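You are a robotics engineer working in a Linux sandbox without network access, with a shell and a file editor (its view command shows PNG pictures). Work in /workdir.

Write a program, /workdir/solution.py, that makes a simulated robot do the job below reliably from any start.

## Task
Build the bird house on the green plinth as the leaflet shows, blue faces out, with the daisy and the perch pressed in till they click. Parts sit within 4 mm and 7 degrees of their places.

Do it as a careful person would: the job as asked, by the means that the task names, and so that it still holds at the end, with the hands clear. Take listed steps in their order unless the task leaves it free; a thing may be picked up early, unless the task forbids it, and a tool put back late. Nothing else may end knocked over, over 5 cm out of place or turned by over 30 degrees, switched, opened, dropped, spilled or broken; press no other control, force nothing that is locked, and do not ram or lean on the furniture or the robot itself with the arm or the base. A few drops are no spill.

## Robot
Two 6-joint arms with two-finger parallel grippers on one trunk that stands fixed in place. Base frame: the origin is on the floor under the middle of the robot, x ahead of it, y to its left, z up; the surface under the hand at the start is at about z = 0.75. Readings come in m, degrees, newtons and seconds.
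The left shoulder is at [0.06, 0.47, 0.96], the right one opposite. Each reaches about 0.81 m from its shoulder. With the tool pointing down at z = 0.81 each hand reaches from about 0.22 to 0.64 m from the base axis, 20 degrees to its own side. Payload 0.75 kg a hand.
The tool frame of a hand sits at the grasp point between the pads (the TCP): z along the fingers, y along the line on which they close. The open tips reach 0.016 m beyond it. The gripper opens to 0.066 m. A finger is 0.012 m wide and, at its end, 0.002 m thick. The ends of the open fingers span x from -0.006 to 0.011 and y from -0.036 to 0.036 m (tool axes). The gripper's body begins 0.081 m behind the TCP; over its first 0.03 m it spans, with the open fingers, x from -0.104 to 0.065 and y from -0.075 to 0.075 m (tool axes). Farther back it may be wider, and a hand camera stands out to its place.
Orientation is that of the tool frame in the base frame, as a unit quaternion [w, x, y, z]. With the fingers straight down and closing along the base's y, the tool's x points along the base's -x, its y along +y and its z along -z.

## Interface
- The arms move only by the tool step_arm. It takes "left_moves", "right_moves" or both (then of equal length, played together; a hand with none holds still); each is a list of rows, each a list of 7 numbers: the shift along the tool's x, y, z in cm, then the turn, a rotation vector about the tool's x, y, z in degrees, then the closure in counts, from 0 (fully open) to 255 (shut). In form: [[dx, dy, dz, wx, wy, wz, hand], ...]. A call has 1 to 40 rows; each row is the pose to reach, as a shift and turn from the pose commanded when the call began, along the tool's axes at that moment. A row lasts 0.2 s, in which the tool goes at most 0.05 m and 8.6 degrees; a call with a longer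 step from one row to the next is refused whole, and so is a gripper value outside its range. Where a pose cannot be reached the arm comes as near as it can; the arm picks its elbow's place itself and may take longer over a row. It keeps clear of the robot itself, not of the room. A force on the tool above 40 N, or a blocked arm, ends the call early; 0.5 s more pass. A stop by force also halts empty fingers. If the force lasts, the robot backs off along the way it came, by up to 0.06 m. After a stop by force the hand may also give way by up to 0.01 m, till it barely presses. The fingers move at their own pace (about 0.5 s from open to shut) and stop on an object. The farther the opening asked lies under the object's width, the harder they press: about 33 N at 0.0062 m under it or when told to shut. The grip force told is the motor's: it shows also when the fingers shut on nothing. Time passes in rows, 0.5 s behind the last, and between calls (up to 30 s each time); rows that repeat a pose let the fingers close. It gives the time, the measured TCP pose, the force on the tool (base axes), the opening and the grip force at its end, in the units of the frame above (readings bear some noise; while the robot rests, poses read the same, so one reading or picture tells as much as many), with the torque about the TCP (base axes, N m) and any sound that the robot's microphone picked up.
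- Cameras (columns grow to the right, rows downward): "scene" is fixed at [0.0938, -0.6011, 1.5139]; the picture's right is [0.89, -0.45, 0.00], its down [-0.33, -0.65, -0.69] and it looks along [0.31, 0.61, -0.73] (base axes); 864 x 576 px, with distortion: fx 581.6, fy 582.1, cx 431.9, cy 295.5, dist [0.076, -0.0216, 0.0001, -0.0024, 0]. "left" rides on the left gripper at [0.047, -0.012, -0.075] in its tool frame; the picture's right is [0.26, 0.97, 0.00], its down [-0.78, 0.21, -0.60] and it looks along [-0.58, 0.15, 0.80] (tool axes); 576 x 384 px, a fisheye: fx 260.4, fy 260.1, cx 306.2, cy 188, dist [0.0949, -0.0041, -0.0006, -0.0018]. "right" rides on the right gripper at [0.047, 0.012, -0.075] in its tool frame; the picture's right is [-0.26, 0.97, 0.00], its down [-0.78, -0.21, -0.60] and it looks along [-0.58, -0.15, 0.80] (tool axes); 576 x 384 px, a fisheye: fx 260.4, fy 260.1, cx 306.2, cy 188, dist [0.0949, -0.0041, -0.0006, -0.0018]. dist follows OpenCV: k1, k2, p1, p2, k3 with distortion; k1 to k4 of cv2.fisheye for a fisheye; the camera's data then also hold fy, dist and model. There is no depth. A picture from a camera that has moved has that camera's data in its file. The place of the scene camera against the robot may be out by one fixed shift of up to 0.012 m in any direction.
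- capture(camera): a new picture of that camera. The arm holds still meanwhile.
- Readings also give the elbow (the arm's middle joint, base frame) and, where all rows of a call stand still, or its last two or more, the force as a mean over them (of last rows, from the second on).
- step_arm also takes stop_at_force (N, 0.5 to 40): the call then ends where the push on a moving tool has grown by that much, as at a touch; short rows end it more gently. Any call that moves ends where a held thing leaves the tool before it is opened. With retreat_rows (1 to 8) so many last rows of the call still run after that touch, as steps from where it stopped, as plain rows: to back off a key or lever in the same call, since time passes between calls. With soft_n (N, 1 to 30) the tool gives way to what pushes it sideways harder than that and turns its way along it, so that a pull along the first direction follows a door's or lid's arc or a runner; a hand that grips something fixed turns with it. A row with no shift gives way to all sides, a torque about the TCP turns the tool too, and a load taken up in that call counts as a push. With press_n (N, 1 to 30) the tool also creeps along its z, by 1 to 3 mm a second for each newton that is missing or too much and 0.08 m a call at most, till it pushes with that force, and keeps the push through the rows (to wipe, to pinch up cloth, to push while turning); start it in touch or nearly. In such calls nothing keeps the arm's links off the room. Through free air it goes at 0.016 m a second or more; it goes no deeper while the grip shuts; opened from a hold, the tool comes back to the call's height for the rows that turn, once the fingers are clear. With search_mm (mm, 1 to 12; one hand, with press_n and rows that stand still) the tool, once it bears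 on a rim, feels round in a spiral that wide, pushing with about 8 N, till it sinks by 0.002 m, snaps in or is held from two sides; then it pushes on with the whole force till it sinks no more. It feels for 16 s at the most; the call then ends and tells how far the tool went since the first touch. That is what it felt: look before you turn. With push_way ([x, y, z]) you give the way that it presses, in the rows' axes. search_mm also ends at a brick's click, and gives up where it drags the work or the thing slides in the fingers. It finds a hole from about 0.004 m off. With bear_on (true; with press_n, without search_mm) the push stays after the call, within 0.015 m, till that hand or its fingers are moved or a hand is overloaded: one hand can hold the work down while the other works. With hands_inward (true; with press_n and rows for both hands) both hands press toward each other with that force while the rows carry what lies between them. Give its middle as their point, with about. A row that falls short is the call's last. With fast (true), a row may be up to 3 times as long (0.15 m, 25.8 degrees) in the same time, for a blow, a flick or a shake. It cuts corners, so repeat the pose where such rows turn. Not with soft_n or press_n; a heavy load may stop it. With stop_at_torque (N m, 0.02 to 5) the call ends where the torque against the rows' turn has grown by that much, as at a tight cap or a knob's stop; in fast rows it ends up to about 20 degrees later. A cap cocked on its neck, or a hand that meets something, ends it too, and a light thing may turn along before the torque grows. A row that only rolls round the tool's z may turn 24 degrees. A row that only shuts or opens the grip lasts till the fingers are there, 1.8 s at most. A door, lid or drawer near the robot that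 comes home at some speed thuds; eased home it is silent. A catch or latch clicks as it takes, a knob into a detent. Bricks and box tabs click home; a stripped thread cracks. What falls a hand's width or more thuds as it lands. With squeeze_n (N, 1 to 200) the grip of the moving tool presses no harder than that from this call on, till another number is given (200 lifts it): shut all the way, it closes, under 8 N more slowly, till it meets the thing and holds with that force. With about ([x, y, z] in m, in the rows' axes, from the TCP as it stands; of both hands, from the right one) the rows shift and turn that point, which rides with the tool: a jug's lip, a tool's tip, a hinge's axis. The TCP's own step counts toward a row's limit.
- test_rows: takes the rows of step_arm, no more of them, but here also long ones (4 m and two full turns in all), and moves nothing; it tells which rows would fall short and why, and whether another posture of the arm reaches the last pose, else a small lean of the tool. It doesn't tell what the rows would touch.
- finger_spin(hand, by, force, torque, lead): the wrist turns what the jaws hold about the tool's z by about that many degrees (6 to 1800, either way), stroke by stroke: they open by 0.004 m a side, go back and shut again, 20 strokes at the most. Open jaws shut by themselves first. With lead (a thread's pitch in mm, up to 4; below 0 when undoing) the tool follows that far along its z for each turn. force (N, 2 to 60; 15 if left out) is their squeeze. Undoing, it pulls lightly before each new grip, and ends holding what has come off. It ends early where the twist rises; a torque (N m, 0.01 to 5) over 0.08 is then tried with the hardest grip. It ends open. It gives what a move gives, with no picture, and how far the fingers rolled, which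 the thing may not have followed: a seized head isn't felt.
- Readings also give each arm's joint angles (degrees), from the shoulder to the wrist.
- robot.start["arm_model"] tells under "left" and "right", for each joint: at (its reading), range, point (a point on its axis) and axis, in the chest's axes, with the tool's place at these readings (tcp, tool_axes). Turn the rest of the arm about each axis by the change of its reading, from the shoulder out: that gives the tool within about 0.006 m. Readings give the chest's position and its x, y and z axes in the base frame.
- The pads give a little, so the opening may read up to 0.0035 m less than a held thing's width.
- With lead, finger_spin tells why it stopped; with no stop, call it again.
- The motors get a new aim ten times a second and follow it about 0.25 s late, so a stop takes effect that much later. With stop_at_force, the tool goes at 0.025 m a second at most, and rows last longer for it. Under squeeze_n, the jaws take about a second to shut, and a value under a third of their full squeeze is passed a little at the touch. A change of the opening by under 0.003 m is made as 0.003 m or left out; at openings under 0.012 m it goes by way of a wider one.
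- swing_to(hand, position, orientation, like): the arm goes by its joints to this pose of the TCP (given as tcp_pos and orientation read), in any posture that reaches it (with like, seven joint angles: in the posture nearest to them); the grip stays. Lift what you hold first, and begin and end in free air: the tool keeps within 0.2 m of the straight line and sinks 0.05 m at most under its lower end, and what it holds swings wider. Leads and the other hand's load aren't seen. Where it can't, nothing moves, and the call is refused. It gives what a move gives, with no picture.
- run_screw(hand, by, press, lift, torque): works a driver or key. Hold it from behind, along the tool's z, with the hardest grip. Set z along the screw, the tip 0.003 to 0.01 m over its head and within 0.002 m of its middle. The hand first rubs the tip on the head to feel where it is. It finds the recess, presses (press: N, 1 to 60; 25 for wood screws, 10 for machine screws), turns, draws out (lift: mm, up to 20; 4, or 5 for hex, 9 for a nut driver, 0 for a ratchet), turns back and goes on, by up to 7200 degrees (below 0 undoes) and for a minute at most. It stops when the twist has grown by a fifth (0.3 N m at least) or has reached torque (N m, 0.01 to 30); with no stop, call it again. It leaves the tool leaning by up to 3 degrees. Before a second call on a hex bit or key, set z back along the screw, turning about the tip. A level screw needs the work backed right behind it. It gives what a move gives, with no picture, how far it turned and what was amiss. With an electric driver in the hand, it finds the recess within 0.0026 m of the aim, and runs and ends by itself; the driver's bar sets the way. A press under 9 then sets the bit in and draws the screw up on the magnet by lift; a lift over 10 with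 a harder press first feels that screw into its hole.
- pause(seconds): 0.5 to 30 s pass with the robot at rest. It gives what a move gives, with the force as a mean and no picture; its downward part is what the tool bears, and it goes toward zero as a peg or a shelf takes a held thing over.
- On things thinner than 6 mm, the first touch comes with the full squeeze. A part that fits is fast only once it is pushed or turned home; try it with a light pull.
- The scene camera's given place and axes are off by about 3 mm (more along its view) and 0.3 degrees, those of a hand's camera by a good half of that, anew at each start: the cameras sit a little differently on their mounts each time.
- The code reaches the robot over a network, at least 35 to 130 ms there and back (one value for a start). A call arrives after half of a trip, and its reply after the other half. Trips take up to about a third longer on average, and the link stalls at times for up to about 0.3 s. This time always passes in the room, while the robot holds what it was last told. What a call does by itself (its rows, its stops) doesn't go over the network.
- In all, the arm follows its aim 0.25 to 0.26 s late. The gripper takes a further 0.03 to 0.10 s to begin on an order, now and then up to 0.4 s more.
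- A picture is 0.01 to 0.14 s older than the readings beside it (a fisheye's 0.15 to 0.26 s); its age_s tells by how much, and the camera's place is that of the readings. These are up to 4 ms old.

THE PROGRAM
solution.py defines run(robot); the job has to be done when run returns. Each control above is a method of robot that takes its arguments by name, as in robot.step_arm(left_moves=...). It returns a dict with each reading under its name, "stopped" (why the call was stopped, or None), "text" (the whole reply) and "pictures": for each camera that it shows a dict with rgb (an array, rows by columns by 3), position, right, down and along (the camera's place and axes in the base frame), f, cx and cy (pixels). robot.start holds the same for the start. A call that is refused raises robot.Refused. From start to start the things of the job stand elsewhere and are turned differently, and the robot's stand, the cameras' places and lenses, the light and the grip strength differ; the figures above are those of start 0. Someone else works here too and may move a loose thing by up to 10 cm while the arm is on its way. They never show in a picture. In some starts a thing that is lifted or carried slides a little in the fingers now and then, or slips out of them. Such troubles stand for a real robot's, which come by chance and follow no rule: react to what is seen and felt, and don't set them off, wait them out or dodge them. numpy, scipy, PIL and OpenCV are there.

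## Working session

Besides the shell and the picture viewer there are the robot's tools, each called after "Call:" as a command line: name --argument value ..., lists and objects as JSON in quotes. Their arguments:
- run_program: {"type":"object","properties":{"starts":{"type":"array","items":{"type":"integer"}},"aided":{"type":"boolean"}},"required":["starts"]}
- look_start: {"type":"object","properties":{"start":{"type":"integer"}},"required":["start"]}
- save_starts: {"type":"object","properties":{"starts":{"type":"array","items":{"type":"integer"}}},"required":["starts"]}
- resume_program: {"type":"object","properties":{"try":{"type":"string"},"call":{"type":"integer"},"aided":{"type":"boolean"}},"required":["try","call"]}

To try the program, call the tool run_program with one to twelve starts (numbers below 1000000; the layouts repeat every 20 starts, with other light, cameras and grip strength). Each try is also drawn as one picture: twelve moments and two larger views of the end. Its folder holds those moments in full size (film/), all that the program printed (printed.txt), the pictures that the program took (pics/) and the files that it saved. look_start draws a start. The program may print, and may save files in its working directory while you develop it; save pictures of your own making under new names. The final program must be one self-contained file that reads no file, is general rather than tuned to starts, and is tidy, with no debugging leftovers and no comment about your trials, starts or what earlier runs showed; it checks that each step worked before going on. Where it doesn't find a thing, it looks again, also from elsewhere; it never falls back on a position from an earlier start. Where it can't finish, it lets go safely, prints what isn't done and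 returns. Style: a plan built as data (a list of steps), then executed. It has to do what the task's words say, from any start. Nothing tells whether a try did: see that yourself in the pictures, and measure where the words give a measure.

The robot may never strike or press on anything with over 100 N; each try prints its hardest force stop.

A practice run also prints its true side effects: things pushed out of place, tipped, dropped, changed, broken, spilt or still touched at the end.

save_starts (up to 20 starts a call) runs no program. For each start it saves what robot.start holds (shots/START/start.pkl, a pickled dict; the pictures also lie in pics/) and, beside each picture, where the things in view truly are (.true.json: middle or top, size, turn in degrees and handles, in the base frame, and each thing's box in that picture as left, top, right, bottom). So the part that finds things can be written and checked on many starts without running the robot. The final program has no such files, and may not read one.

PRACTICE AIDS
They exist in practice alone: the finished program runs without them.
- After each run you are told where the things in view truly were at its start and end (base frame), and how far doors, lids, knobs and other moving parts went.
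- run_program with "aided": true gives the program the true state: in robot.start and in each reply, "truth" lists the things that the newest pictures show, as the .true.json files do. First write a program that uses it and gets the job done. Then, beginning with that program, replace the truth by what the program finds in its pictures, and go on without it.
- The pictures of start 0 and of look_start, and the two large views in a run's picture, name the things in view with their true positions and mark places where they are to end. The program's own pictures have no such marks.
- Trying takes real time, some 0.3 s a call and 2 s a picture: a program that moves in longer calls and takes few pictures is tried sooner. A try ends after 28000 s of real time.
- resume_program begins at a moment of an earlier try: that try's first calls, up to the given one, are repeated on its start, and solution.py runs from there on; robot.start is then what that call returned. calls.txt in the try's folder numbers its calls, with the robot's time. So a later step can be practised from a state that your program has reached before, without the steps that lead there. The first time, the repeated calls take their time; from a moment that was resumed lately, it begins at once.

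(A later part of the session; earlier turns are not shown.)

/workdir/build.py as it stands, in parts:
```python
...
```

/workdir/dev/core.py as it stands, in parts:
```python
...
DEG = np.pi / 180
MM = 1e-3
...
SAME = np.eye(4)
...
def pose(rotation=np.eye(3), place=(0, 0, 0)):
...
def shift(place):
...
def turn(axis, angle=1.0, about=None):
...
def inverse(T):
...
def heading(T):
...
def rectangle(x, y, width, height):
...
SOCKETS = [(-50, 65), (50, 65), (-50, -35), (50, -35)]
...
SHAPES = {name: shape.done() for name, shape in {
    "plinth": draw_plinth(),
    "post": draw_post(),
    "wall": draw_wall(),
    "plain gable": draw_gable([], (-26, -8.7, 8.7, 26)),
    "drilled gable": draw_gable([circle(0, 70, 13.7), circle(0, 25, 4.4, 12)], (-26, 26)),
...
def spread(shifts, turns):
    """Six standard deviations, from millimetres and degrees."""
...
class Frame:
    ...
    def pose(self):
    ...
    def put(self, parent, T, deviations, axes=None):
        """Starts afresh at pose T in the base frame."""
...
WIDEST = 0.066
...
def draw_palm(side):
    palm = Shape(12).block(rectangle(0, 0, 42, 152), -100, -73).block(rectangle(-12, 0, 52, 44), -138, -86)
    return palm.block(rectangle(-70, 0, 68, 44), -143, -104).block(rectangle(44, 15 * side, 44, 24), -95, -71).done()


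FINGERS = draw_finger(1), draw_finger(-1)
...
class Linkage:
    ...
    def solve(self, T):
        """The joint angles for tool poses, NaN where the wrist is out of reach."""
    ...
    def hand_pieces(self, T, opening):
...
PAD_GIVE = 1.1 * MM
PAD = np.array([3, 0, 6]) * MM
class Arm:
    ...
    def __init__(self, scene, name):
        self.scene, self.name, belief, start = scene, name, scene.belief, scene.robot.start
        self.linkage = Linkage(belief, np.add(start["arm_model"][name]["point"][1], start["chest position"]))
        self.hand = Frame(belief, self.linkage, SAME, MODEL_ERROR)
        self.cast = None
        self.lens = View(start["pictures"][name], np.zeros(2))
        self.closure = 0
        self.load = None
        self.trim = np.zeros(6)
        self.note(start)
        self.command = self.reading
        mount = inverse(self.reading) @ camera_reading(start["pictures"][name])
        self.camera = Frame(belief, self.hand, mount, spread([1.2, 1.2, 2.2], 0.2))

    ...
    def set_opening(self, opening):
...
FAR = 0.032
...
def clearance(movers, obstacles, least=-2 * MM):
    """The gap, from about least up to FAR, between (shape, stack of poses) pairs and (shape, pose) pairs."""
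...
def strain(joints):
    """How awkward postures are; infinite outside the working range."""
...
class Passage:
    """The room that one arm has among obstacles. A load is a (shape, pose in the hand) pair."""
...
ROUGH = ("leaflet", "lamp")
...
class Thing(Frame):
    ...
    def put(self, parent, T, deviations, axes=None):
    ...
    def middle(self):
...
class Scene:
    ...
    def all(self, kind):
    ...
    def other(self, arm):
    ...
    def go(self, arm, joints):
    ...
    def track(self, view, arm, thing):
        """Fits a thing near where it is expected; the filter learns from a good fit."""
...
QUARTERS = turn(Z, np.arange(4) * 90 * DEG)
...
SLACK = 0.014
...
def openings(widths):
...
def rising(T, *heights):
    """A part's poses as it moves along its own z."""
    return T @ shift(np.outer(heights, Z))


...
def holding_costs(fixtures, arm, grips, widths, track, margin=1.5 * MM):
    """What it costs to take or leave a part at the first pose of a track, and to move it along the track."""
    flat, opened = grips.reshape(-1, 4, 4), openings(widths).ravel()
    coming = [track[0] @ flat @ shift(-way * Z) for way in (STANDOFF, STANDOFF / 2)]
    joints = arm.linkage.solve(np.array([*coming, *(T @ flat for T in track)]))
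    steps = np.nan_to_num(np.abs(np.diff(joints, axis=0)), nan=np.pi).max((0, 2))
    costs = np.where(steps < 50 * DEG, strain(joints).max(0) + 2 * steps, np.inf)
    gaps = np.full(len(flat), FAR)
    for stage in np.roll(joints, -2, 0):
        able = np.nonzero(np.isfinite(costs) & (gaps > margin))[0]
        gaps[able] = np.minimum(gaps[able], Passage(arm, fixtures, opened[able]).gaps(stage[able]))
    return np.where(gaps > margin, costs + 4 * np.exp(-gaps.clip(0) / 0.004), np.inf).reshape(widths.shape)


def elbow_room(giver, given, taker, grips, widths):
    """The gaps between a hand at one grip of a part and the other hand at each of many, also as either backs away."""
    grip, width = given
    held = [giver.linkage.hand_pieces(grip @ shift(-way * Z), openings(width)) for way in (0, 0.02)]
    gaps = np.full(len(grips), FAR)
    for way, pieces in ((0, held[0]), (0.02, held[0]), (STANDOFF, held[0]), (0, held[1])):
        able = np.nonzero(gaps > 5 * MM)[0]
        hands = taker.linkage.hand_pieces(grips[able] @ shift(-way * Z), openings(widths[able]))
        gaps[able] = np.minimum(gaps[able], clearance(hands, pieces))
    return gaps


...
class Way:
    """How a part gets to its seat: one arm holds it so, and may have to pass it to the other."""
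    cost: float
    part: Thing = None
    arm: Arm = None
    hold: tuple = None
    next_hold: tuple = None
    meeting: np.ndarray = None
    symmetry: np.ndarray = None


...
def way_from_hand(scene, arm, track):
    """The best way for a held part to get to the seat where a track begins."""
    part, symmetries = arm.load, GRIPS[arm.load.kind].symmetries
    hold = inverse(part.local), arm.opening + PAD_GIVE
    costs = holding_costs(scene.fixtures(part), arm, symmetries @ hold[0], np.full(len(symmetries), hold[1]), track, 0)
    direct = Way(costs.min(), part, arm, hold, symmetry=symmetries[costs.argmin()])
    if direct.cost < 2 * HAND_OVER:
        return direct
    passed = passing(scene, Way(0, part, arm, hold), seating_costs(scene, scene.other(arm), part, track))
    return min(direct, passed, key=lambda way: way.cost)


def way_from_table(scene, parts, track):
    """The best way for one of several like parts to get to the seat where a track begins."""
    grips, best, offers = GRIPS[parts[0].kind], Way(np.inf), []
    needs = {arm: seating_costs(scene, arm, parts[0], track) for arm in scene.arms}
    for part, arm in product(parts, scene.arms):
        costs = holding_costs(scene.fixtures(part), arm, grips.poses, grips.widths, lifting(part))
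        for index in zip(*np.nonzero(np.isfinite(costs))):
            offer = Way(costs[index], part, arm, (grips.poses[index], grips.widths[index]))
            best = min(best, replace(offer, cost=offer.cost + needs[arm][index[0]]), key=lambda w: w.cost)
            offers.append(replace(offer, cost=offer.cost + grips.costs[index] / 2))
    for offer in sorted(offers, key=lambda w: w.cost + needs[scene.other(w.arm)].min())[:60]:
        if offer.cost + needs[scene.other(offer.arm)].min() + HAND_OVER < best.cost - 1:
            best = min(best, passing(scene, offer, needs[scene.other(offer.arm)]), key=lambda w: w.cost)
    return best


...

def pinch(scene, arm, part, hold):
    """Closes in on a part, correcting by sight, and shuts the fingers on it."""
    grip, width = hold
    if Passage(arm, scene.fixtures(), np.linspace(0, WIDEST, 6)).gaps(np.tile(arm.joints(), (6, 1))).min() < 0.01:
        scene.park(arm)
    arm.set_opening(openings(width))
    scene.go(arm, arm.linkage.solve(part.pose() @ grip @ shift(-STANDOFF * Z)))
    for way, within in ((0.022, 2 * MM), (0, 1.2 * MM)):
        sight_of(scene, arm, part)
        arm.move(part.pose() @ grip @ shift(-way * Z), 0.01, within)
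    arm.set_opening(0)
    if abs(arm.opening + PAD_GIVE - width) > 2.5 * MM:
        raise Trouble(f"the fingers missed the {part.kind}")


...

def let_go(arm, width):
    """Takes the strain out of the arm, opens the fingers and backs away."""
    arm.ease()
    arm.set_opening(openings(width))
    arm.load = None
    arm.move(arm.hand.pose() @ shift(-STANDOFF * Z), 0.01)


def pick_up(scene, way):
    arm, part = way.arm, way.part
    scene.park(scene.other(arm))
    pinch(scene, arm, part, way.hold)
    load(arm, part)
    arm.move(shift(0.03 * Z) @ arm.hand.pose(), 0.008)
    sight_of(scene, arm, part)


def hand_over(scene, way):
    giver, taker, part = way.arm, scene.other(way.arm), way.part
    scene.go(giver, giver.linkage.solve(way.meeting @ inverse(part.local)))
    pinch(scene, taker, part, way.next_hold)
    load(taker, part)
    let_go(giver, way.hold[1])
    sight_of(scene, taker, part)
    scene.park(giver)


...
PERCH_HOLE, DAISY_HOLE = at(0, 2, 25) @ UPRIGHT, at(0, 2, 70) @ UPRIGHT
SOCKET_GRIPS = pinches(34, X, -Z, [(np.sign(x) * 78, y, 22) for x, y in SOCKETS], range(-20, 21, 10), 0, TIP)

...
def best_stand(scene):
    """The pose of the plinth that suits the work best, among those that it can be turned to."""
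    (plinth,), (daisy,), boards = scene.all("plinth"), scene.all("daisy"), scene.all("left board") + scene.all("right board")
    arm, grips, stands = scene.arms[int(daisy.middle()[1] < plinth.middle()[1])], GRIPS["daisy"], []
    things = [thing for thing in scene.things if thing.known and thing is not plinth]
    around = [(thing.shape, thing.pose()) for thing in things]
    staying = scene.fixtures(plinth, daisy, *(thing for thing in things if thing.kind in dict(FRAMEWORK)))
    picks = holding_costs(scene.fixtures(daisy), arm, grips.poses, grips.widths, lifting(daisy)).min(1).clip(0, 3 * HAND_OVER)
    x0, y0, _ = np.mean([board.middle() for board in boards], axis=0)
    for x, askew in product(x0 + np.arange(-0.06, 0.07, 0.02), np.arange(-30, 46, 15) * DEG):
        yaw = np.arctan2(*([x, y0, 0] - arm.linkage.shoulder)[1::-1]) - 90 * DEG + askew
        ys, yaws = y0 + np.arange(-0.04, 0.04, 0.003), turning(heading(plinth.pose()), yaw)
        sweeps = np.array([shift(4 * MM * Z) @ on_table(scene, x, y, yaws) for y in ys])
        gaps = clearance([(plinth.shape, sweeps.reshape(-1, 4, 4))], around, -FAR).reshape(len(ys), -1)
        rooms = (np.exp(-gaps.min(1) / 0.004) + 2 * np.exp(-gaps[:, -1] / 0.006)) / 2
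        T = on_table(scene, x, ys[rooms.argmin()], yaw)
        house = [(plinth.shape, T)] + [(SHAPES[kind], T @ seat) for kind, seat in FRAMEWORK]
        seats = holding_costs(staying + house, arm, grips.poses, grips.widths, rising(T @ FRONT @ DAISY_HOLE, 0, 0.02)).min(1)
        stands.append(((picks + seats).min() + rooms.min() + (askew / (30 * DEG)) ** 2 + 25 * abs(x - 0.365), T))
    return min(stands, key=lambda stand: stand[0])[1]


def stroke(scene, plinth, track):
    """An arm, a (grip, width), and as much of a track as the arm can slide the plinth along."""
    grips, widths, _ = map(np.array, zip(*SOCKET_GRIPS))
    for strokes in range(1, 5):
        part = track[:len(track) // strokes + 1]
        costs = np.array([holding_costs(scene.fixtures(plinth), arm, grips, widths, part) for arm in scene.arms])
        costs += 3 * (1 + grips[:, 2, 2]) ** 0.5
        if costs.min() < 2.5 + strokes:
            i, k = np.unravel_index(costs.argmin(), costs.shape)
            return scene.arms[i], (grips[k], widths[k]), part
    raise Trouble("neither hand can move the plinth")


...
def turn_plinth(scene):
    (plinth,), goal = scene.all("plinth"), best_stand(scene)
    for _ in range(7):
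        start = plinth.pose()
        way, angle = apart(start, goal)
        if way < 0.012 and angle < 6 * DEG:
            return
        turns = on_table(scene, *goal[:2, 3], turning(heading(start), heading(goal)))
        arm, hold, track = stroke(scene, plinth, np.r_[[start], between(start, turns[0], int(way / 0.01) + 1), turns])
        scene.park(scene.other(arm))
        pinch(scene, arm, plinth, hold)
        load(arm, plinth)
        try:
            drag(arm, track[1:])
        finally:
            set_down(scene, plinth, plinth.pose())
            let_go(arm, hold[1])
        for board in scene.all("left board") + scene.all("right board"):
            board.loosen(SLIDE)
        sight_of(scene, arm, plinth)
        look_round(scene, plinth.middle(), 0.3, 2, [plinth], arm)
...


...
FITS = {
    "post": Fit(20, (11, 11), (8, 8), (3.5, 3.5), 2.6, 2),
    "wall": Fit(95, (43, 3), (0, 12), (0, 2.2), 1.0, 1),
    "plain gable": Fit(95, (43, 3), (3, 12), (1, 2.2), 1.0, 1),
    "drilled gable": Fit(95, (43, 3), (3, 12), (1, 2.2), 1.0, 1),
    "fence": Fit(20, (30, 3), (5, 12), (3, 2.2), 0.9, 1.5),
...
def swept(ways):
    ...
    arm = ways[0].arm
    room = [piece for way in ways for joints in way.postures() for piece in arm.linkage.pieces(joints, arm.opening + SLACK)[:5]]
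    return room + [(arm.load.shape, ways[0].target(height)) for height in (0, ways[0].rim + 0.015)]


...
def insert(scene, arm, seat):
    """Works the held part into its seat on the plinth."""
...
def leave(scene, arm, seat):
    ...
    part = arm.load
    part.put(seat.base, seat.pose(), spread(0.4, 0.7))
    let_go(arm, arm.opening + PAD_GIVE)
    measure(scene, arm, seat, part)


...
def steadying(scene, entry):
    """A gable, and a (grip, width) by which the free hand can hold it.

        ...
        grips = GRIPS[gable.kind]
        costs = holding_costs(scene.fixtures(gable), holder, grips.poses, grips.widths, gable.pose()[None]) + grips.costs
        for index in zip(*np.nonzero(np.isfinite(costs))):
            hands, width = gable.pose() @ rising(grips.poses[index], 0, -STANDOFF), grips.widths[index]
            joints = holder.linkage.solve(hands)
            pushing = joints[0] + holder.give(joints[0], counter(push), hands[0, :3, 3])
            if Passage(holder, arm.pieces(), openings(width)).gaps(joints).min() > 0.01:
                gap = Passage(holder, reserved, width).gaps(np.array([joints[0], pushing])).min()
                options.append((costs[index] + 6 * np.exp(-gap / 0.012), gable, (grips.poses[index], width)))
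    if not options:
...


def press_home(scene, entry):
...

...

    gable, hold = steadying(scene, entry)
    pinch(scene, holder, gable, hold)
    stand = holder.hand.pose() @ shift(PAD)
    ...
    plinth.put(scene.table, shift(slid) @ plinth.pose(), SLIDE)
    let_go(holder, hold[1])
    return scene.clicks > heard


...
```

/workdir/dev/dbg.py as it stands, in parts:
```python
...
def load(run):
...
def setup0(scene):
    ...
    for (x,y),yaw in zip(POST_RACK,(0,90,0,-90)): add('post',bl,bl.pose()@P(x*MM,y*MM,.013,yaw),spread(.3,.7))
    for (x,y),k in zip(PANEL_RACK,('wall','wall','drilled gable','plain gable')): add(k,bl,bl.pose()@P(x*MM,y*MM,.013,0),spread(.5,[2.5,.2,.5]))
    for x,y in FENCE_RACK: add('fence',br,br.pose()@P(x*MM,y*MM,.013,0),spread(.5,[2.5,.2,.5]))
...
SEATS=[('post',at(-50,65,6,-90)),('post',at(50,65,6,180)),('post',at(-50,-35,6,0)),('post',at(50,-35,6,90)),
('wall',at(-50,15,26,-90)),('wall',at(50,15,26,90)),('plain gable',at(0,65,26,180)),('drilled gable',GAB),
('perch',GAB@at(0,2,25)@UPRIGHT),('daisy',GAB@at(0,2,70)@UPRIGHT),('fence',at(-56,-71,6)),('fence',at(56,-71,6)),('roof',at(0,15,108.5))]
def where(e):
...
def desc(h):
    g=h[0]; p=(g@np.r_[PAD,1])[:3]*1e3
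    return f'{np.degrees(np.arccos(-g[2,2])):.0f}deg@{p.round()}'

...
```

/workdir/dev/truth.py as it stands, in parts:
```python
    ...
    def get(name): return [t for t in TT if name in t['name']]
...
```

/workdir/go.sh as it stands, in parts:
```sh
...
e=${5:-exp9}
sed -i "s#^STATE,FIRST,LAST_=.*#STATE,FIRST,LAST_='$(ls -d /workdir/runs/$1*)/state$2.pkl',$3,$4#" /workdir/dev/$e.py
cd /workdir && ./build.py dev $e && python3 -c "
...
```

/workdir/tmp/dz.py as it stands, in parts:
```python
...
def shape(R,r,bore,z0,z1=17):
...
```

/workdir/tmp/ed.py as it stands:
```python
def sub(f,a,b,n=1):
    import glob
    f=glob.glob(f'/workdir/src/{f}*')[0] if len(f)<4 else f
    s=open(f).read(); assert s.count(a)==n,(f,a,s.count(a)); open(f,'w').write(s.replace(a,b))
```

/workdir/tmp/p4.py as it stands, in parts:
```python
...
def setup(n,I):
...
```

View /workdir/tmp/a.jpg

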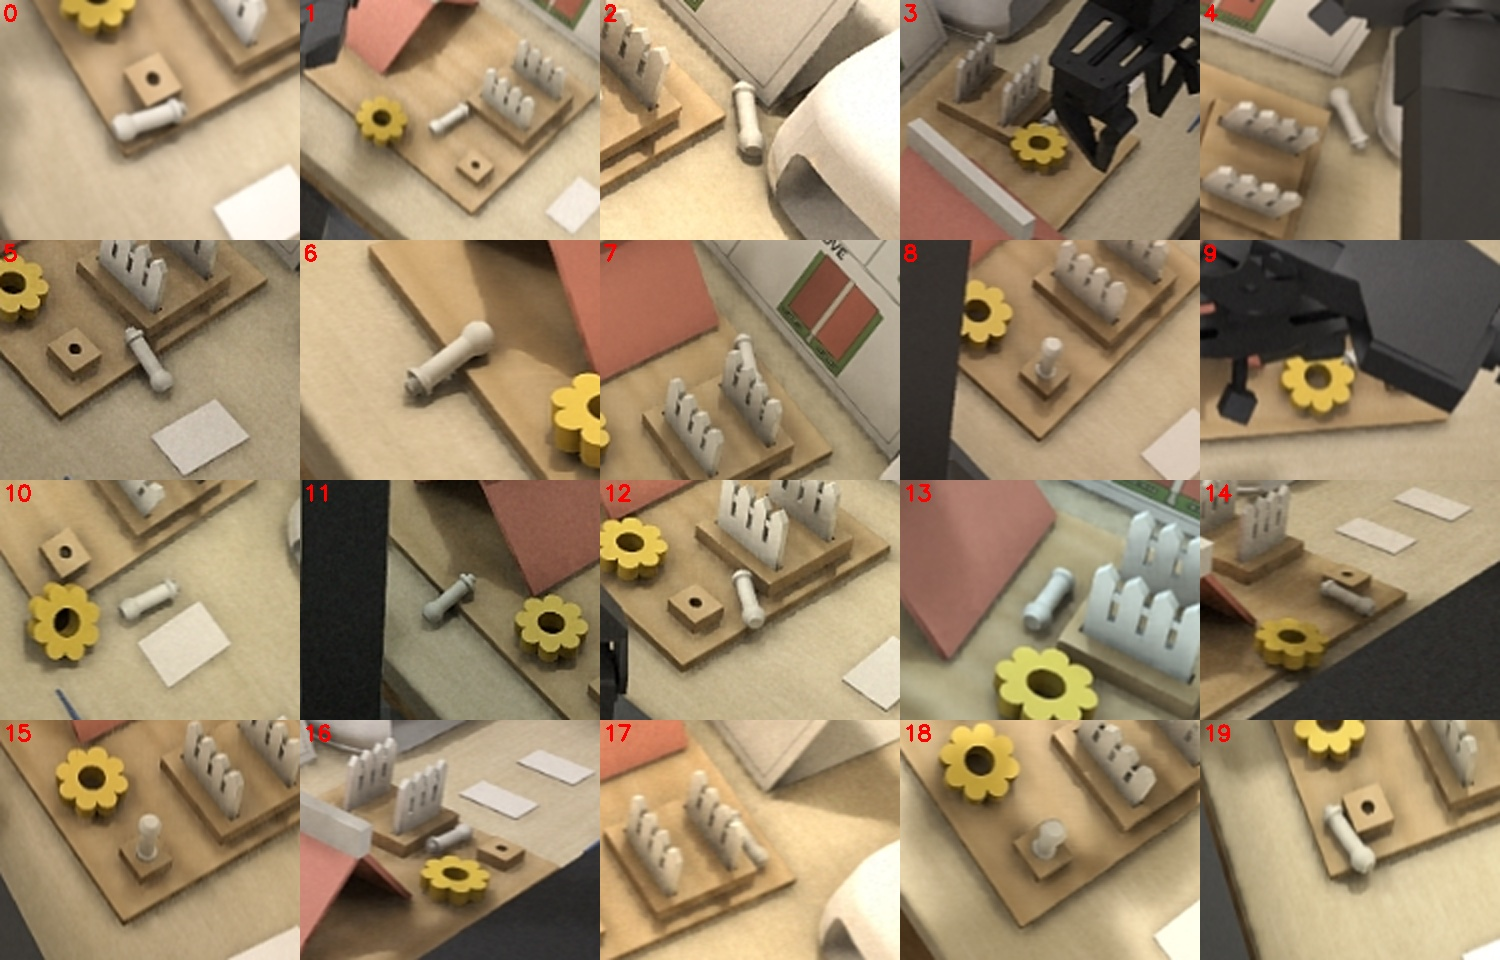

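```bash
cd /workdir && cp -r src tmp/src_0500 && cat > src/76_grips.py <<'E'
# ------------------------------------------------------------------------------------ choosing grips

STANDOFF = 0.045
BRUSH = -2 * MM
HAND_OVER = 3.0
TIP = np.array([4, 0, 11]) * MM
HALVES = QUARTERS[::2]
SYMMETRIES = {"fence": HALVES, "roof": HALVES, "daisy": turn(Z, np.arange(8) * 45 * DEG), "perch": turn(Z, np.arange(24) * 15 * DEG)}


@dataclass
class Grip:
    """A hand's pose in a part's frame, the part's width there and the opening that clears it. Or a stack of such."""
    pose: np.ndarray
    width: np.ndarray
    opening: np.ndarray
    cost: np.ndarray

    def __getitem__(self, index):
        return Grip(*(field[index] for field in vars(self).values()))

    def backed(self, way):
        return self.pose @ shift(-way * Z)

    def alike(self, kind):
        """The grips that a part's symmetry makes of this one, along a last axis."""
        poses = SYMMETRIES.get(kind, SAME[None]) @ self.pose[..., None, :, :]
        return Grip(poses, *(np.multiply.outer(v, np.ones(poses.shape[-3])) for v in (self.width, self.opening, self.cost)))


def pinches(width, closing, approach, points, leans, cost=0.0, pad=PAD, slack=14):
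    """The fields of the grips that put the pads on points (mm), leaning about the line on which they close."""
    found = []
    for point, lean, y in product(points, leans, (closing, -closing)):
        z = turn(closing, lean * DEG)[:3, :3] @ approach
        T = pose(np.c_[np.cross(y, z), y, z], np.array(point) * MM) @ shift(-pad)
        found.append((T, width * MM, min((width + slack) * MM, WIDEST), cost))
    return found


def workable(kind, found):
    """The grips in which only the pads come near the part: a row for each, with those that are alike."""
    grips, part = Grip(*map(np.array, zip(*found))), [(SHAPES[kind], SAME)]
    fingers = [(finger, grips.pose @ shift(np.outer(side * grips.opening / 2, Y))) for finger, side in zip(FINGERS, (1, -1))]
    palms = [(draw_palm(side), grips.pose) for side in (1, -1)]
    return grips[(clearance(fingers, part) > 1.5 * MM) & (clearance(palms, part) > 6 * MM)].alike(kind)


def panel_grips(top, sides):
    found = pinches(6, Y, -Z, top, range(-75, 76, 15))
    for side in (1, -1):
        found += pinches(6, Y, -side * X, [(side * x, 0, z) for x, z in sides], range(-40, 41, 20), 0.5)
    return found


GABLE_GRIPS = panel_grips([(0, 0, 132), (22, 0, 112), (-22, 0, 112)], [(28, 40), (28, 70)])
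GRIPS = {kind: workable(kind, found) for kind, found in {
    "post": [grip for axis in (X, Y) for z, cost in ((50, 0), (75, 0.1), (100, 0.6))
             for grip in pinches(22, axis, -Z, [(0, 0, z)], range(-105, 106, 15), cost)],
    "wall": panel_grips([(0, 0, 80), (18, 0, 82), (-18, 0, 82)], [(28, 35), (28, 60)]),
    "plain gable": GABLE_GRIPS,
    "drilled gable": GABLE_GRIPS,
    "fence": pinches(6, Y, -Z, [(x, 0, 46) for x in (-24, -8, 8, 24)], range(-70, 71, 10), slack=10)[::2]
             + pinches(60, X, -Z, [(0, 0, 44)], range(-90, 91, 10), 1.5)[::2],
    "daisy": pinches(52, X, -Z, [(0, 0, 14.5)], range(-60, 61, 10), 0, TIP, 10)[::2]
             + pinches(52, X, Z, [(0, 0, 7.5)], (-20, 0, 20), 0, TIP, 10)[::2],
    "perch": pinches(11.2, X, -Z, [(0, 0, 18), (0, 0, 27)], range(-120, -39, 10), 0, TIP, 8)
             + pinches(16, X, -Z, [(0, 0, 42)], range(-120, 1, 15), 1.5, TIP, 7)
             + pinches(49, Z, -Y, [(0, 0, 24.5)], [0], 1.5, TIP, 8),
    "roof": [grip for y, cost in ((0, 0), (18, 0.6), (36, 2))
             for grip in pinches(14, X, -Z, [(0, y, 92)], range(-75, 76, 15), cost, TIP)],
}.items()}


def rising(T, *heights):
    """A part's poses as it moves along its own z."""
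    return T @ shift(np.outer(heights, Z))


def lifting(part):
    return shift(np.outer([0.002, 0.03], Z)) @ part.pose()


def holding_costs(fixtures, arm, grips, track):
    """What it costs to take or leave a part at the first pose of a track, and to move it along the track."""
    flat = grips[grips.width > 0]
    coming = [track[0] @ flat.backed(way) for way in (STANDOFF, STANDOFF / 2)]
    joints = arm.linkage.solve(np.array([*coming, *(T @ flat.pose for T in track)]))
    steps = np.nan_to_num(np.abs(np.diff(joints, axis=0)), nan=np.pi).max((0, 2))
    costs = np.where(steps < 50 * DEG, strain(joints).max(0) + 2 * steps, np.inf)
    gaps = np.full(len(costs), FAR)
    for stage in np.roll(joints, -2, 0):
        able = np.nonzero(np.isfinite(costs) & (gaps > BRUSH))[0]
        gaps[able] = np.minimum(gaps[able], Passage(arm, fixtures, flat.opening[able]).gaps(stage[able]))
    tightness = 4 * np.exp(-gaps.clip(BRUSH) / 0.004) + 2 * np.exp(-gaps.clip(BRUSH) / 0.0012)
    return np.where(gaps > BRUSH, costs + tightness, np.inf).reshape(grips.width.shape)


def taking_costs(giver, given, taker, grips, needs):
    """What it costs to take a part out of a hand by each grip, added to the needs of its row."""
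    held = [giver.linkage.hand_pieces(given.backed(way), given.opening) for way in (0, 0.02)]
    gaps = np.where(needs[:, None] < needs.min() + 4, FAR, 0 * grips.width)
    for way, pieces in ((0, held[0]), (0.02, held[0]), (STANDOFF, held[0]), (0, held[1])):
        able = gaps > 4 * MM
        hands = taker.linkage.hand_pieces(grips[able].backed(way), grips.opening[able])
        gaps[able] = np.minimum(gaps[able], clearance(hands, pieces, 4 * MM))
    return HAND_OVER + needs[:, None] + np.where(gaps > 4 * MM, 6 * np.exp(-gaps.clip(0) / 0.008), np.inf)


def meeting(scene, part, arms, grips):
    """The cost and pose of a part in the air where two arms can have it by their grips."""
    dice, count = scene.dice, 6000
    places = dice.uniform([0.32, -0.15, 0.9], [0.48, 0.15, 1.15], (count, 3))
    poses = pose(Rotation.random(count, dice).as_matrix(), places) @ shift(-part.shape.middle)
    joints = np.array([[arm.linkage.solve(poses @ grip.backed(way)) for way in (0, STANDOFF)] for arm, grip in zip(arms, grips)])
    steps = np.nan_to_num(np.abs(joints[:, 0] - joints[:, 1]), nan=np.pi).max((0, 2))
    costs = strain(joints).max(1).sum(0) + np.where(steps < 30 * DEG, 2 * steps, np.inf)
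    costs += 4 * (places[:, 2] - 1) + 8 * part.shape.size * (1 - poses[:, 2, 2])
    best, fixtures = np.argsort(costs)[:min(40, np.isfinite(costs).sum())], scene.fixtures(part)
    for arm, grip, stages in zip(arms, grips, joints):
        for stage in stages:
            best = best[Passage(arm, fixtures, grip.opening, (part.shape, inverse(grip.pose))).gaps(stage[best]) > 0.022]
    return (costs[best[0]], poses[best[0]]) if len(best) else (np.inf, None)


@dataclass
class Way:
    """How a part gets to its seat: one arm holds it so, and may have to pass it to the other."""
    cost: float
    part: Thing = None
    arm: Arm = None
    grip: Grip = None
    next_grip: Grip = None
    meeting: np.ndarray = None
    symmetry: np.ndarray = None


def cheaper(*ways):
    return min(ways, key=lambda way: way.cost)


def seating_costs(scene, arm, part, track):
    grips = GRIPS[part.kind]
    return (holding_costs(scene.fixtures(part), arm, grips, track) + grips.cost).min(1)


def passing(scene, offers, needs, best):
    """The best of a given way and those that go on from offers by a hand-over. Needs are each arm's costs by rows of grips."""
    for offer in sorted(offers, key=lambda offer: offer.cost + needs[scene.other(offer.arm)].min())[:40]:
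        grips, taker = GRIPS[offer.part.kind], scene.other(offer.arm)
        if offer.cost + HAND_OVER + needs[taker].min() >= best.cost - 1.5:
            break
        costs = offer.cost + taking_costs(offer.arm, offer.grip, taker, grips, needs[taker])
        for index in np.c_[np.unravel_index(np.argsort(costs, None)[:8], costs.shape)]:
            cost, grip = costs[tuple(index)], grips[tuple(index)]
            if cost < best.cost - 1:
                awkward, T = meeting(scene, offer.part, (offer.arm, taker), (offer.grip, grip))
                best = cheaper(best, replace(offer, cost=cost + awkward / 2, next_grip=grip, meeting=T))
    return best


def with_hand_overs(scene, offers, needs, best):
    """The best of a given way, those with one hand-over, and those where the other hand gives the part back."""
    best = passing(scene, offers, needs, best)
    if offers and best.cost > cheaper(*offers).cost + 3 * HAND_OVER + 3:
        grips, arm = GRIPS[offers[0].part.kind], cheaper(*offers).arm
        helper = scene.other(arm)
        back = [taking_costs(helper, grips[row, 0], arm, grips, needs[arm]).min() for row in range(len(grips.width))]
        best = passing(scene, offers, {arm: needs[arm] + np.inf, helper: back + grips.cost[:, 0] / 2 + 1}, best)
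    return best


def way_from_hand(scene, arm, track):
    """The best way for a held part to get to the seat where a track begins."""
    part = arm.load
    offer = Way(0, part, arm, replace(arm.grip, pose=inverse(part.local)))
    alike = offer.grip.alike(part.kind)
    costs = holding_costs(scene.fixtures(part), arm, alike, track)
    direct = replace(offer, cost=costs.min(), symmetry=alike.pose[costs.argmin()] @ part.local)
    if direct.cost < 3 * HAND_OVER:
        return direct
    return with_hand_overs(scene, [offer], {hand: seating_costs(scene, hand, part, track) for hand in scene.arms}, direct)


def way_from_table(scene, parts, track):
    """The best way for one of several like parts to get to the seat where a track begins."""
    grips, best, offers = GRIPS[parts[0].kind], Way(np.inf), []
    needs = {arm: seating_costs(scene, arm, parts[0], track) for arm in scene.arms}
    for part, arm in product(parts, scene.arms):
        costs = holding_costs(scene.fixtures(part), arm, grips, lifting(part))
        for index in zip(*np.nonzero(np.isfinite(costs))):
            best = cheaper(best, Way(costs[index] + needs[arm][index[0]], part, arm, grips[index]))
            offers.append(Way(costs[index] + grips.cost[index] / 2, part, arm, grips[index]))
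    return with_hand_overs(scene, offers, needs, best)
E
python3 - <<'E'
import sys; sys.path.insert(0,'tmp')
from ed import sub
sub('50','rectangle(0, 0, 42, 152), -100, -73)','rectangle(0, 0, 42, 152), -100, -78)')
sub('60','''        self.load = None
''','''        self.load, self.grip = None, None
''')
sub('78','''def pinch(scene, arm, part, hold):
    """Closes in on a part, correcting by sight, and shuts the fingers on it."""
    grip, width = hold
''','''def pinch(scene, arm, part, grip):
    """Closes in on a part, correcting by sight, and shuts the fingers on it."""
''')
sub('78','''    arm.set_opening(openings(width))
    scene.go(arm, arm.linkage.solve(part.pose() @ grip @ shift(-STANDOFF * Z)))''','''    arm.set_opening(grip.opening)
    scene.go(arm, arm.linkage.solve(part.pose() @ grip.backed(STANDOFF)))''')
sub('78','part.pose() @ grip @ shift(-way * Z), 0.01, within)','part.pose() @ grip.backed(way), 0.01, within)')
sub('78','''    arm.set_opening(0)
    if abs(arm.opening + PAD_GIVE - width)''','''    arm.grip = grip
    arm.set_opening(0)
    if abs(arm.opening + PAD_GIVE - grip.width)''')
sub('78','def let_go(arm, width):','def let_go(arm):')
sub('78','''    arm.set_opening(openings(width))
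    arm.load = None''','''    arm.set_opening(arm.grip.opening)
    arm.load = arm.grip = None''')
sub('78','part, way.hold)','part, way.grip)')
sub('78','way.next_hold','way.next_grip')
sub('78','let_go(giver, way.hold[1])','let_go(giver)')
sub('79','SOCKET_GRIPS = pinches(34, X, -Z, [(np.sign(x) * 78, y, 22) for x, y in SOCKETS], range(-20, 21, 10), 0, TIP)',
 'SOCKET_GRIPS = Grip(*map(np.array, zip(*pinches(34, X, -Z, [(np.sign(x) * 78, y, 22) for x, y in SOCKETS], range(-20, 21, 10), 0, TIP))))')
sub('79','arm, grips.poses, grips.widths, lifting','arm, grips, lifting')
sub('79','arm, grips.poses, grips.widths, rising','arm, grips, rising')
sub('79','''    """An arm, a (grip, width), and as much of a track as the arm can slide the plinth along."""
    grips, widths, _ = map(np.array, zip(*SOCKET_GRIPS))
''','''    """An arm, a grip, and as much of a track as the arm can slide the plinth along."""
''')
sub('79','arm, grips, widths, part)','arm, SOCKET_GRIPS, part)')
sub('79','(1 + grips[:, 2, 2])','(1 + SOCKET_GRIPS.pose[:, 2, 2])')
sub('79','(grips[k], widths[k])','SOCKET_GRIPS[k]')
sub('79','arm, hold, track =','arm, grip, track =')
sub('79','plinth, hold)','plinth, grip)')
sub('79','let_go(arm, hold[1])','let_go(arm)')
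sub('80','arm.opening + SLACK','arm.grip.opening')
sub('80','let_go(arm, arm.opening + PAD_GIVE)','let_go(arm)')
sub('82','a (grip, width) by','a grip by')
sub('82','holder, grips.poses, grips.widths, gable.pose()[None]) + grips.costs','holder, grips, gable.pose()[None]) + grips.cost')
sub('82','''            hands, width = gable.pose() @ rising(grips.poses[index], 0, -STANDOFF), grips.widths[index]
''','''            grip = grips[index]
            hands = gable.pose() @ rising(grip.pose, 0, -STANDOFF)
''')
sub('82','openings(width))','grip.opening)')
sub('82','reserved, width)','reserved, grip.width)')
sub('82','(grips.poses[index], width)))','grip))')
sub('82','gable, hold = steadying','gable, grip = steadying')
sub('82','gable, hold)','gable, grip)')
sub('82','let_go(holder, hold[1])','let_go(holder)')
sub('dev/dbg.py','''    g=h[0]; p=(g@np.r_[PAD,1])[:3]*1e3
    return f'{np.degrees(np.arccos(-g[2,2])):.0f}deg@{p.round()}\'''','''    g=h.pose; p=(g@np.r_[PAD,1])[:3]*1e3
    return f'{np.degrees(np.arccos(np.clip(-g[2,2],-1,1))):.0f}deg@{p.round()}w{h.width*1e3:.0f}\'''')
E
cat > tmp/p7.py <<'E'
import sys,time; sys.path.insert(0,'tmp')
from p4 import *
I0=int(sys.argv[1])
for n in map(int,sys.argv[2:]):
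    sc,pl=setup(n,I0); g=pl.pose(); s=f'{n:2d} ({g[0,3]:.2f} {g[1,3]:+.2f} {heading(g)/DEG:3.0f}) '
    for k,T in SEATS[I0:]:
        parts=[t for t in sc.all(k) if t.parent is not pl]; d=FITS[k].depth*MM; t0=time.time(); track=rising(pl.pose()@T,0,d/2,d+.012)
        w=way_from_table(sc,parts,track)
        if w.part is None: s+=k[:2]+':NONE '; parts[0].put(pl,pl.pose()@T,spread(.1,.1)); continue
        s+=f"{k[:2]}{w.cost:.0f}{w.arm.name[0]}"+(f'w{w.grip.width*1e3:.0f}' if k in('fence','perch') else ''); part=w.part
        for _ in range(3):
            if w.next_grip is None: break
            a=sc.other(w.arm); w.arm.load=None; a.load=part; a.grip=w.next_grip; part.put(a.hand,a.hand.pose()@inverse(a.grip.pose),spread(.1,.1))
            s+='>'+(f'w{a.grip.width*1e3:.0f}' if k in('fence','perch') else ''); w=way_from_hand(sc,a,track)
            if not np.isfinite(w.cost): s+='STUCK'; break
        for a in sc.arms: a.load=None
        s+=(f'({time.time()-t0:.0f}s) ' if time.time()-t0>6 else ' ')
        part.put(pl,pl.pose()@T,spread(.1,.1))
    print(s,flush=True)
E
./build.py; rm -f tmp/goal*.pkl; (timeout 570 python3 tmp/p7.py 8 0 1 2 3 4 5 6 7 8 9 > tmp/a.txt 2>&1 & timeout 570 python3 tmp/p7.py 8 10 11 12 13 14 15 16 17 18 19 > tmp/b.txt 2>&1; wait); cat tmp/a.txt tmp/b.txt
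```

```text
2019 lines
 0 (0.37 +0.05 -16) pe5rw16 da5r fe2rw6 fe3rw60 ro1r 
 1 (0.35 -0.08 -23) pe13rw11>w49>w11(19s) da4r fe4rw6 fe2rw6 ro0r 
 2 (0.37 +0.05 -15) pe:NONE da5r fe2rw6 fe3rw60 ro1r 
 3 (0.47 +0.04 -69) pe6rw11 da4r fe4rw60 fe2rw6 ro1r 
 4 (0.37 -0.10 -10) pe:NONE da5r fe2rw6 fe2rw6 ro1r 
 5 (0.37 +0.06 -15) pe10rw11>w16 da5r fe2rw6 fe3rw60 ro1r 
 6 (0.41 -0.03 -23) pe4rw11 da4r fe1rw6 fe2rw6 ro1r 
 7 (0.36 +0.07 -14) pe11rw11>w16 da5r fe2rw6 fe3rw60 ro1r 
 8 (0.36 +0.02 -17) pe2rw11 da4r fe2rw6 fe3rw6 ro1r 
 9 (0.35 +0.06 -14) pe6rw11 da5r fe2rw6 fe3rw60 ro1r 
10 (0.37 +0.05 -15) pe6rw11 da4r fe2rw6 fe3rw60 ro1r 
11 (0.37 +0.01 -18) pe5rw11 da4r fe2rw6 fe2rw6 ro1r 
12 (0.37 +0.02  -3) pe12rw11 da4r fe2rw6 fe3rw60 ro1r 
13 (0.35 +0.12 -11) pe12rw11>w16 da6r fe2rw6 fe4rw60 ro1r 
14 (0.35 -0.04 -19) pe8rw16 da13r>> fe4rw6 fe2rw6 ro1r 
15 (0.35 +0.05   1) pe2rw11 da5r fe2rw6 fe3rw60 ro1r 
16 (0.36 -0.05  -5) pe7rw11 da4r fe2rw6 fe3rw6 ro1r 
17 (0.35 +0.00  -2) pe17rw49>w11>w16(11s) da4r fe2rw6 fe3rw60 ro1r 
18 (0.35 -0.11  -8) pe2rw11 da4r fe2rw6 fe2rw6 ro1r 
19 (0.37 +0.12 -13) pe10rw49>w11 da5r fe3rw6 fe4rw60 ro1r 
```

```bash
cd /workdir && cat > tmp/p8.py <<'E'
import sys; sys.path.insert(0,'tmp')
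from p4 import *
I=int(sys.argv[1]); kind=SEATS[I][0]; G=GRIPS[kind]; G=G[G.width>0]
for n in map(int,sys.argv[2:]):
    sc,pl=setup(n,I); part=[t for t in sc.all(kind) if t.parent is not pl][0]; a=sc.arms[1]
    H=part.pose()@G.pose
    q=a.linkage.solve(H); q2=a.linkage.solve(H@shift(-STANDOFF*Z)); ok=np.isfinite(strain(q)+strain(q2))&(H[:,2,2]<-.8)
    print(n,(part.middle()*1e3).round(),part.pose()[:3,2].round(2),[(t.kind,(t.pose()[:2,3]*1e3).round().tolist()) for t in sc.things if t.kind in ROUGH+('right board',)])
    names=[t.kind for t in sc.things if t is not part]+['table']; fx=sc.fixtures(part); g=G[ok]
    pcs=a.linkage.pieces(q[ok],g.opening); pn=['palm','f1','f2','wrist','lower']
    gaps=np.array([[clearance([p],[f],-1) for p in pcs[:5]] for f in fx]); m=gaps.min(1); best=np.argsort(-m.min(0))[:6]
    for b in best:
        print('   ',desc(g[b]),'tilt',round(np.degrees(np.arccos(min(1,-H[ok][b,2,2])))),[(names[k],pn[gaps[k,:,b].argmin()],round(float(m[k,b])*1e3,1)) for k in np.argsort(m[:,b])[:2]])
E
python3 tmp/p8.py 8 2 4; python3 - <<'E'
import sys; sys.path.insert(0,'/workdir/dev')
from dbg import *
for n in (2,4):
    try:
        sc=pickle.load(open(f'/workdir/tmp/sv{n}.pkl','rb'))
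        sc=sc[0] if isinstance(sc,tuple) else sc
        print(n,[(t.kind,(t.pose()[:2,3]*1e3).round().tolist(),round(heading(t.pose())/DEG)) for t in sc.things if t.kind in ROUGH and t.known])
    except Exception as e: print(n,repr(e)[:200])
E
ls runs | tr '\n' ' '
```

```text
2 [ 530. -392.  758.] [-0.63 -0.78  0.  ] [('right board', [415.0, -235.0]), ('leaflet', [653.0, -184.0]), ('lamp', [572.0, -515.0])]
    100deg@[-2.  4. 16.]w11 tilt 31 [('right board', 'f1', -2.9), ('fence', 'palm', -2.8)]
    100deg@[-2.  4. 25.]w11 tilt 31 [('fence', 'f1', -3.0), ('right board', 'f1', -2.9)]
    90deg@[-2.  4. 26.]w11 tilt 30 [('lamp', 'f2', -4.2), ('fence', 'f1', -2.9)]
    100deg@[-1.  5. 18.]w11 tilt 18 [('lamp', 'f1', -4.6), ('fence', 'palm', -0.8)]
    90deg@[-2.  4. 17.]w11 tilt 30 [('fence', 'palm', -5.4), ('right board', 'f1', -3.0)]
    100deg@[-1.  5. 16.]w11 tilt 18 [('leaflet', 'palm', -6.2), ('table', 'f1', -0.4)]
4 [ 471. -546.  758.] [0.78 0.63 0.  ] [('right board', [372.0, -379.0]), ('leaflet', [606.0, -322.0]), ('lamp', [529.0, -659.0])]
    90deg@[ 3.  4. 43.]w16 tilt 30 [('fence', 'palm', -4.6), ('right board', 'f1', -3.3)]
    90deg@[ 3.  4. 24.]w49 tilt 30 [('lamp', 'f1', -7.7), ('fence', 'palm', -0.8)]
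    90deg@[ 2.  5. 24.]w49 tilt 15 [('lamp', 'f1', -8.9), ('table', 'f1', 2.1)]
    80deg@[ 2.  4. 29.]w11 tilt 31 [('lamp', 'f2', -9.1), ('fence', 'palm', -4.5)]
    90deg@[ 3.  4. 28.]w11 tilt 30 [('lamp', 'f2', -9.1), ('right board', 'f1', -4.3)]
    90deg@[ 2.  5. 24.]w49 tilt 30 [('lamp', 'f2', -9.2), ('fence', 'palm', -2.6)]
2 [('leaflet', [650.0, -74.0], 80), ('lamp', [597.0, -520.0], -91)]
4 [('leaflet', [595.0, -321.0], -89), ('lamp', [537.0, -659.0], -91)]
002_start0 003_start0 004_start0 005_start0 006_start0 007_start0 008_start0 009_start0 010_start0 010_start21 011_start0 012_start1 013_start10 013_start13 013_start18 013_start2 013_start4 013_start6 014_start0 015_start0 016_start0 017_start0 018_start0 019_start0 020_start0 021_start0 022_start0 023_start0 024_start0 025_start0 026_start0 027_start0 028_start0 029_start0 030_start0 031_start0 032_start0 033_start0 034_start0 035_start0 036_start0 037_start0 
```

```bash
cd /workdir && ls runs/013_start4/pics/*.png | tr '\n' ' '; ls runs/013_start2/pics/*right.png | wc -l; python3 tmp/mk.py tmp/a.jpg 3 0.9 $(ls runs/013_start4/pics/*right.png | tail -3) $(ls runs/013_start2/pics/*right.png | tail -3)
```

```text
runs/013_start4/pics/000_left.png runs/013_start4/pics/000_right.png runs/013_start4/pics/000_scene.png runs/013_start4/pics/002_left.png runs/013_start4/pics/004_right.png runs/013_start4/pics/011_left.png runs/013_start4/pics/013_left.png runs/013_start4/pics/016_left.png runs/013_start4/pics/018_left.png runs/013_start4/pics/021_left.png runs/013_start4/pics/024_left.png runs/013_start4/pics/029_right.png runs/013_start4/pics/032_right.png runs/013_start4/pics/034_right.png runs/013_start4/pics/037_right.png runs/013_start4/pics/039_right.png runs/013_start4/pics/043_right.png 8
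```

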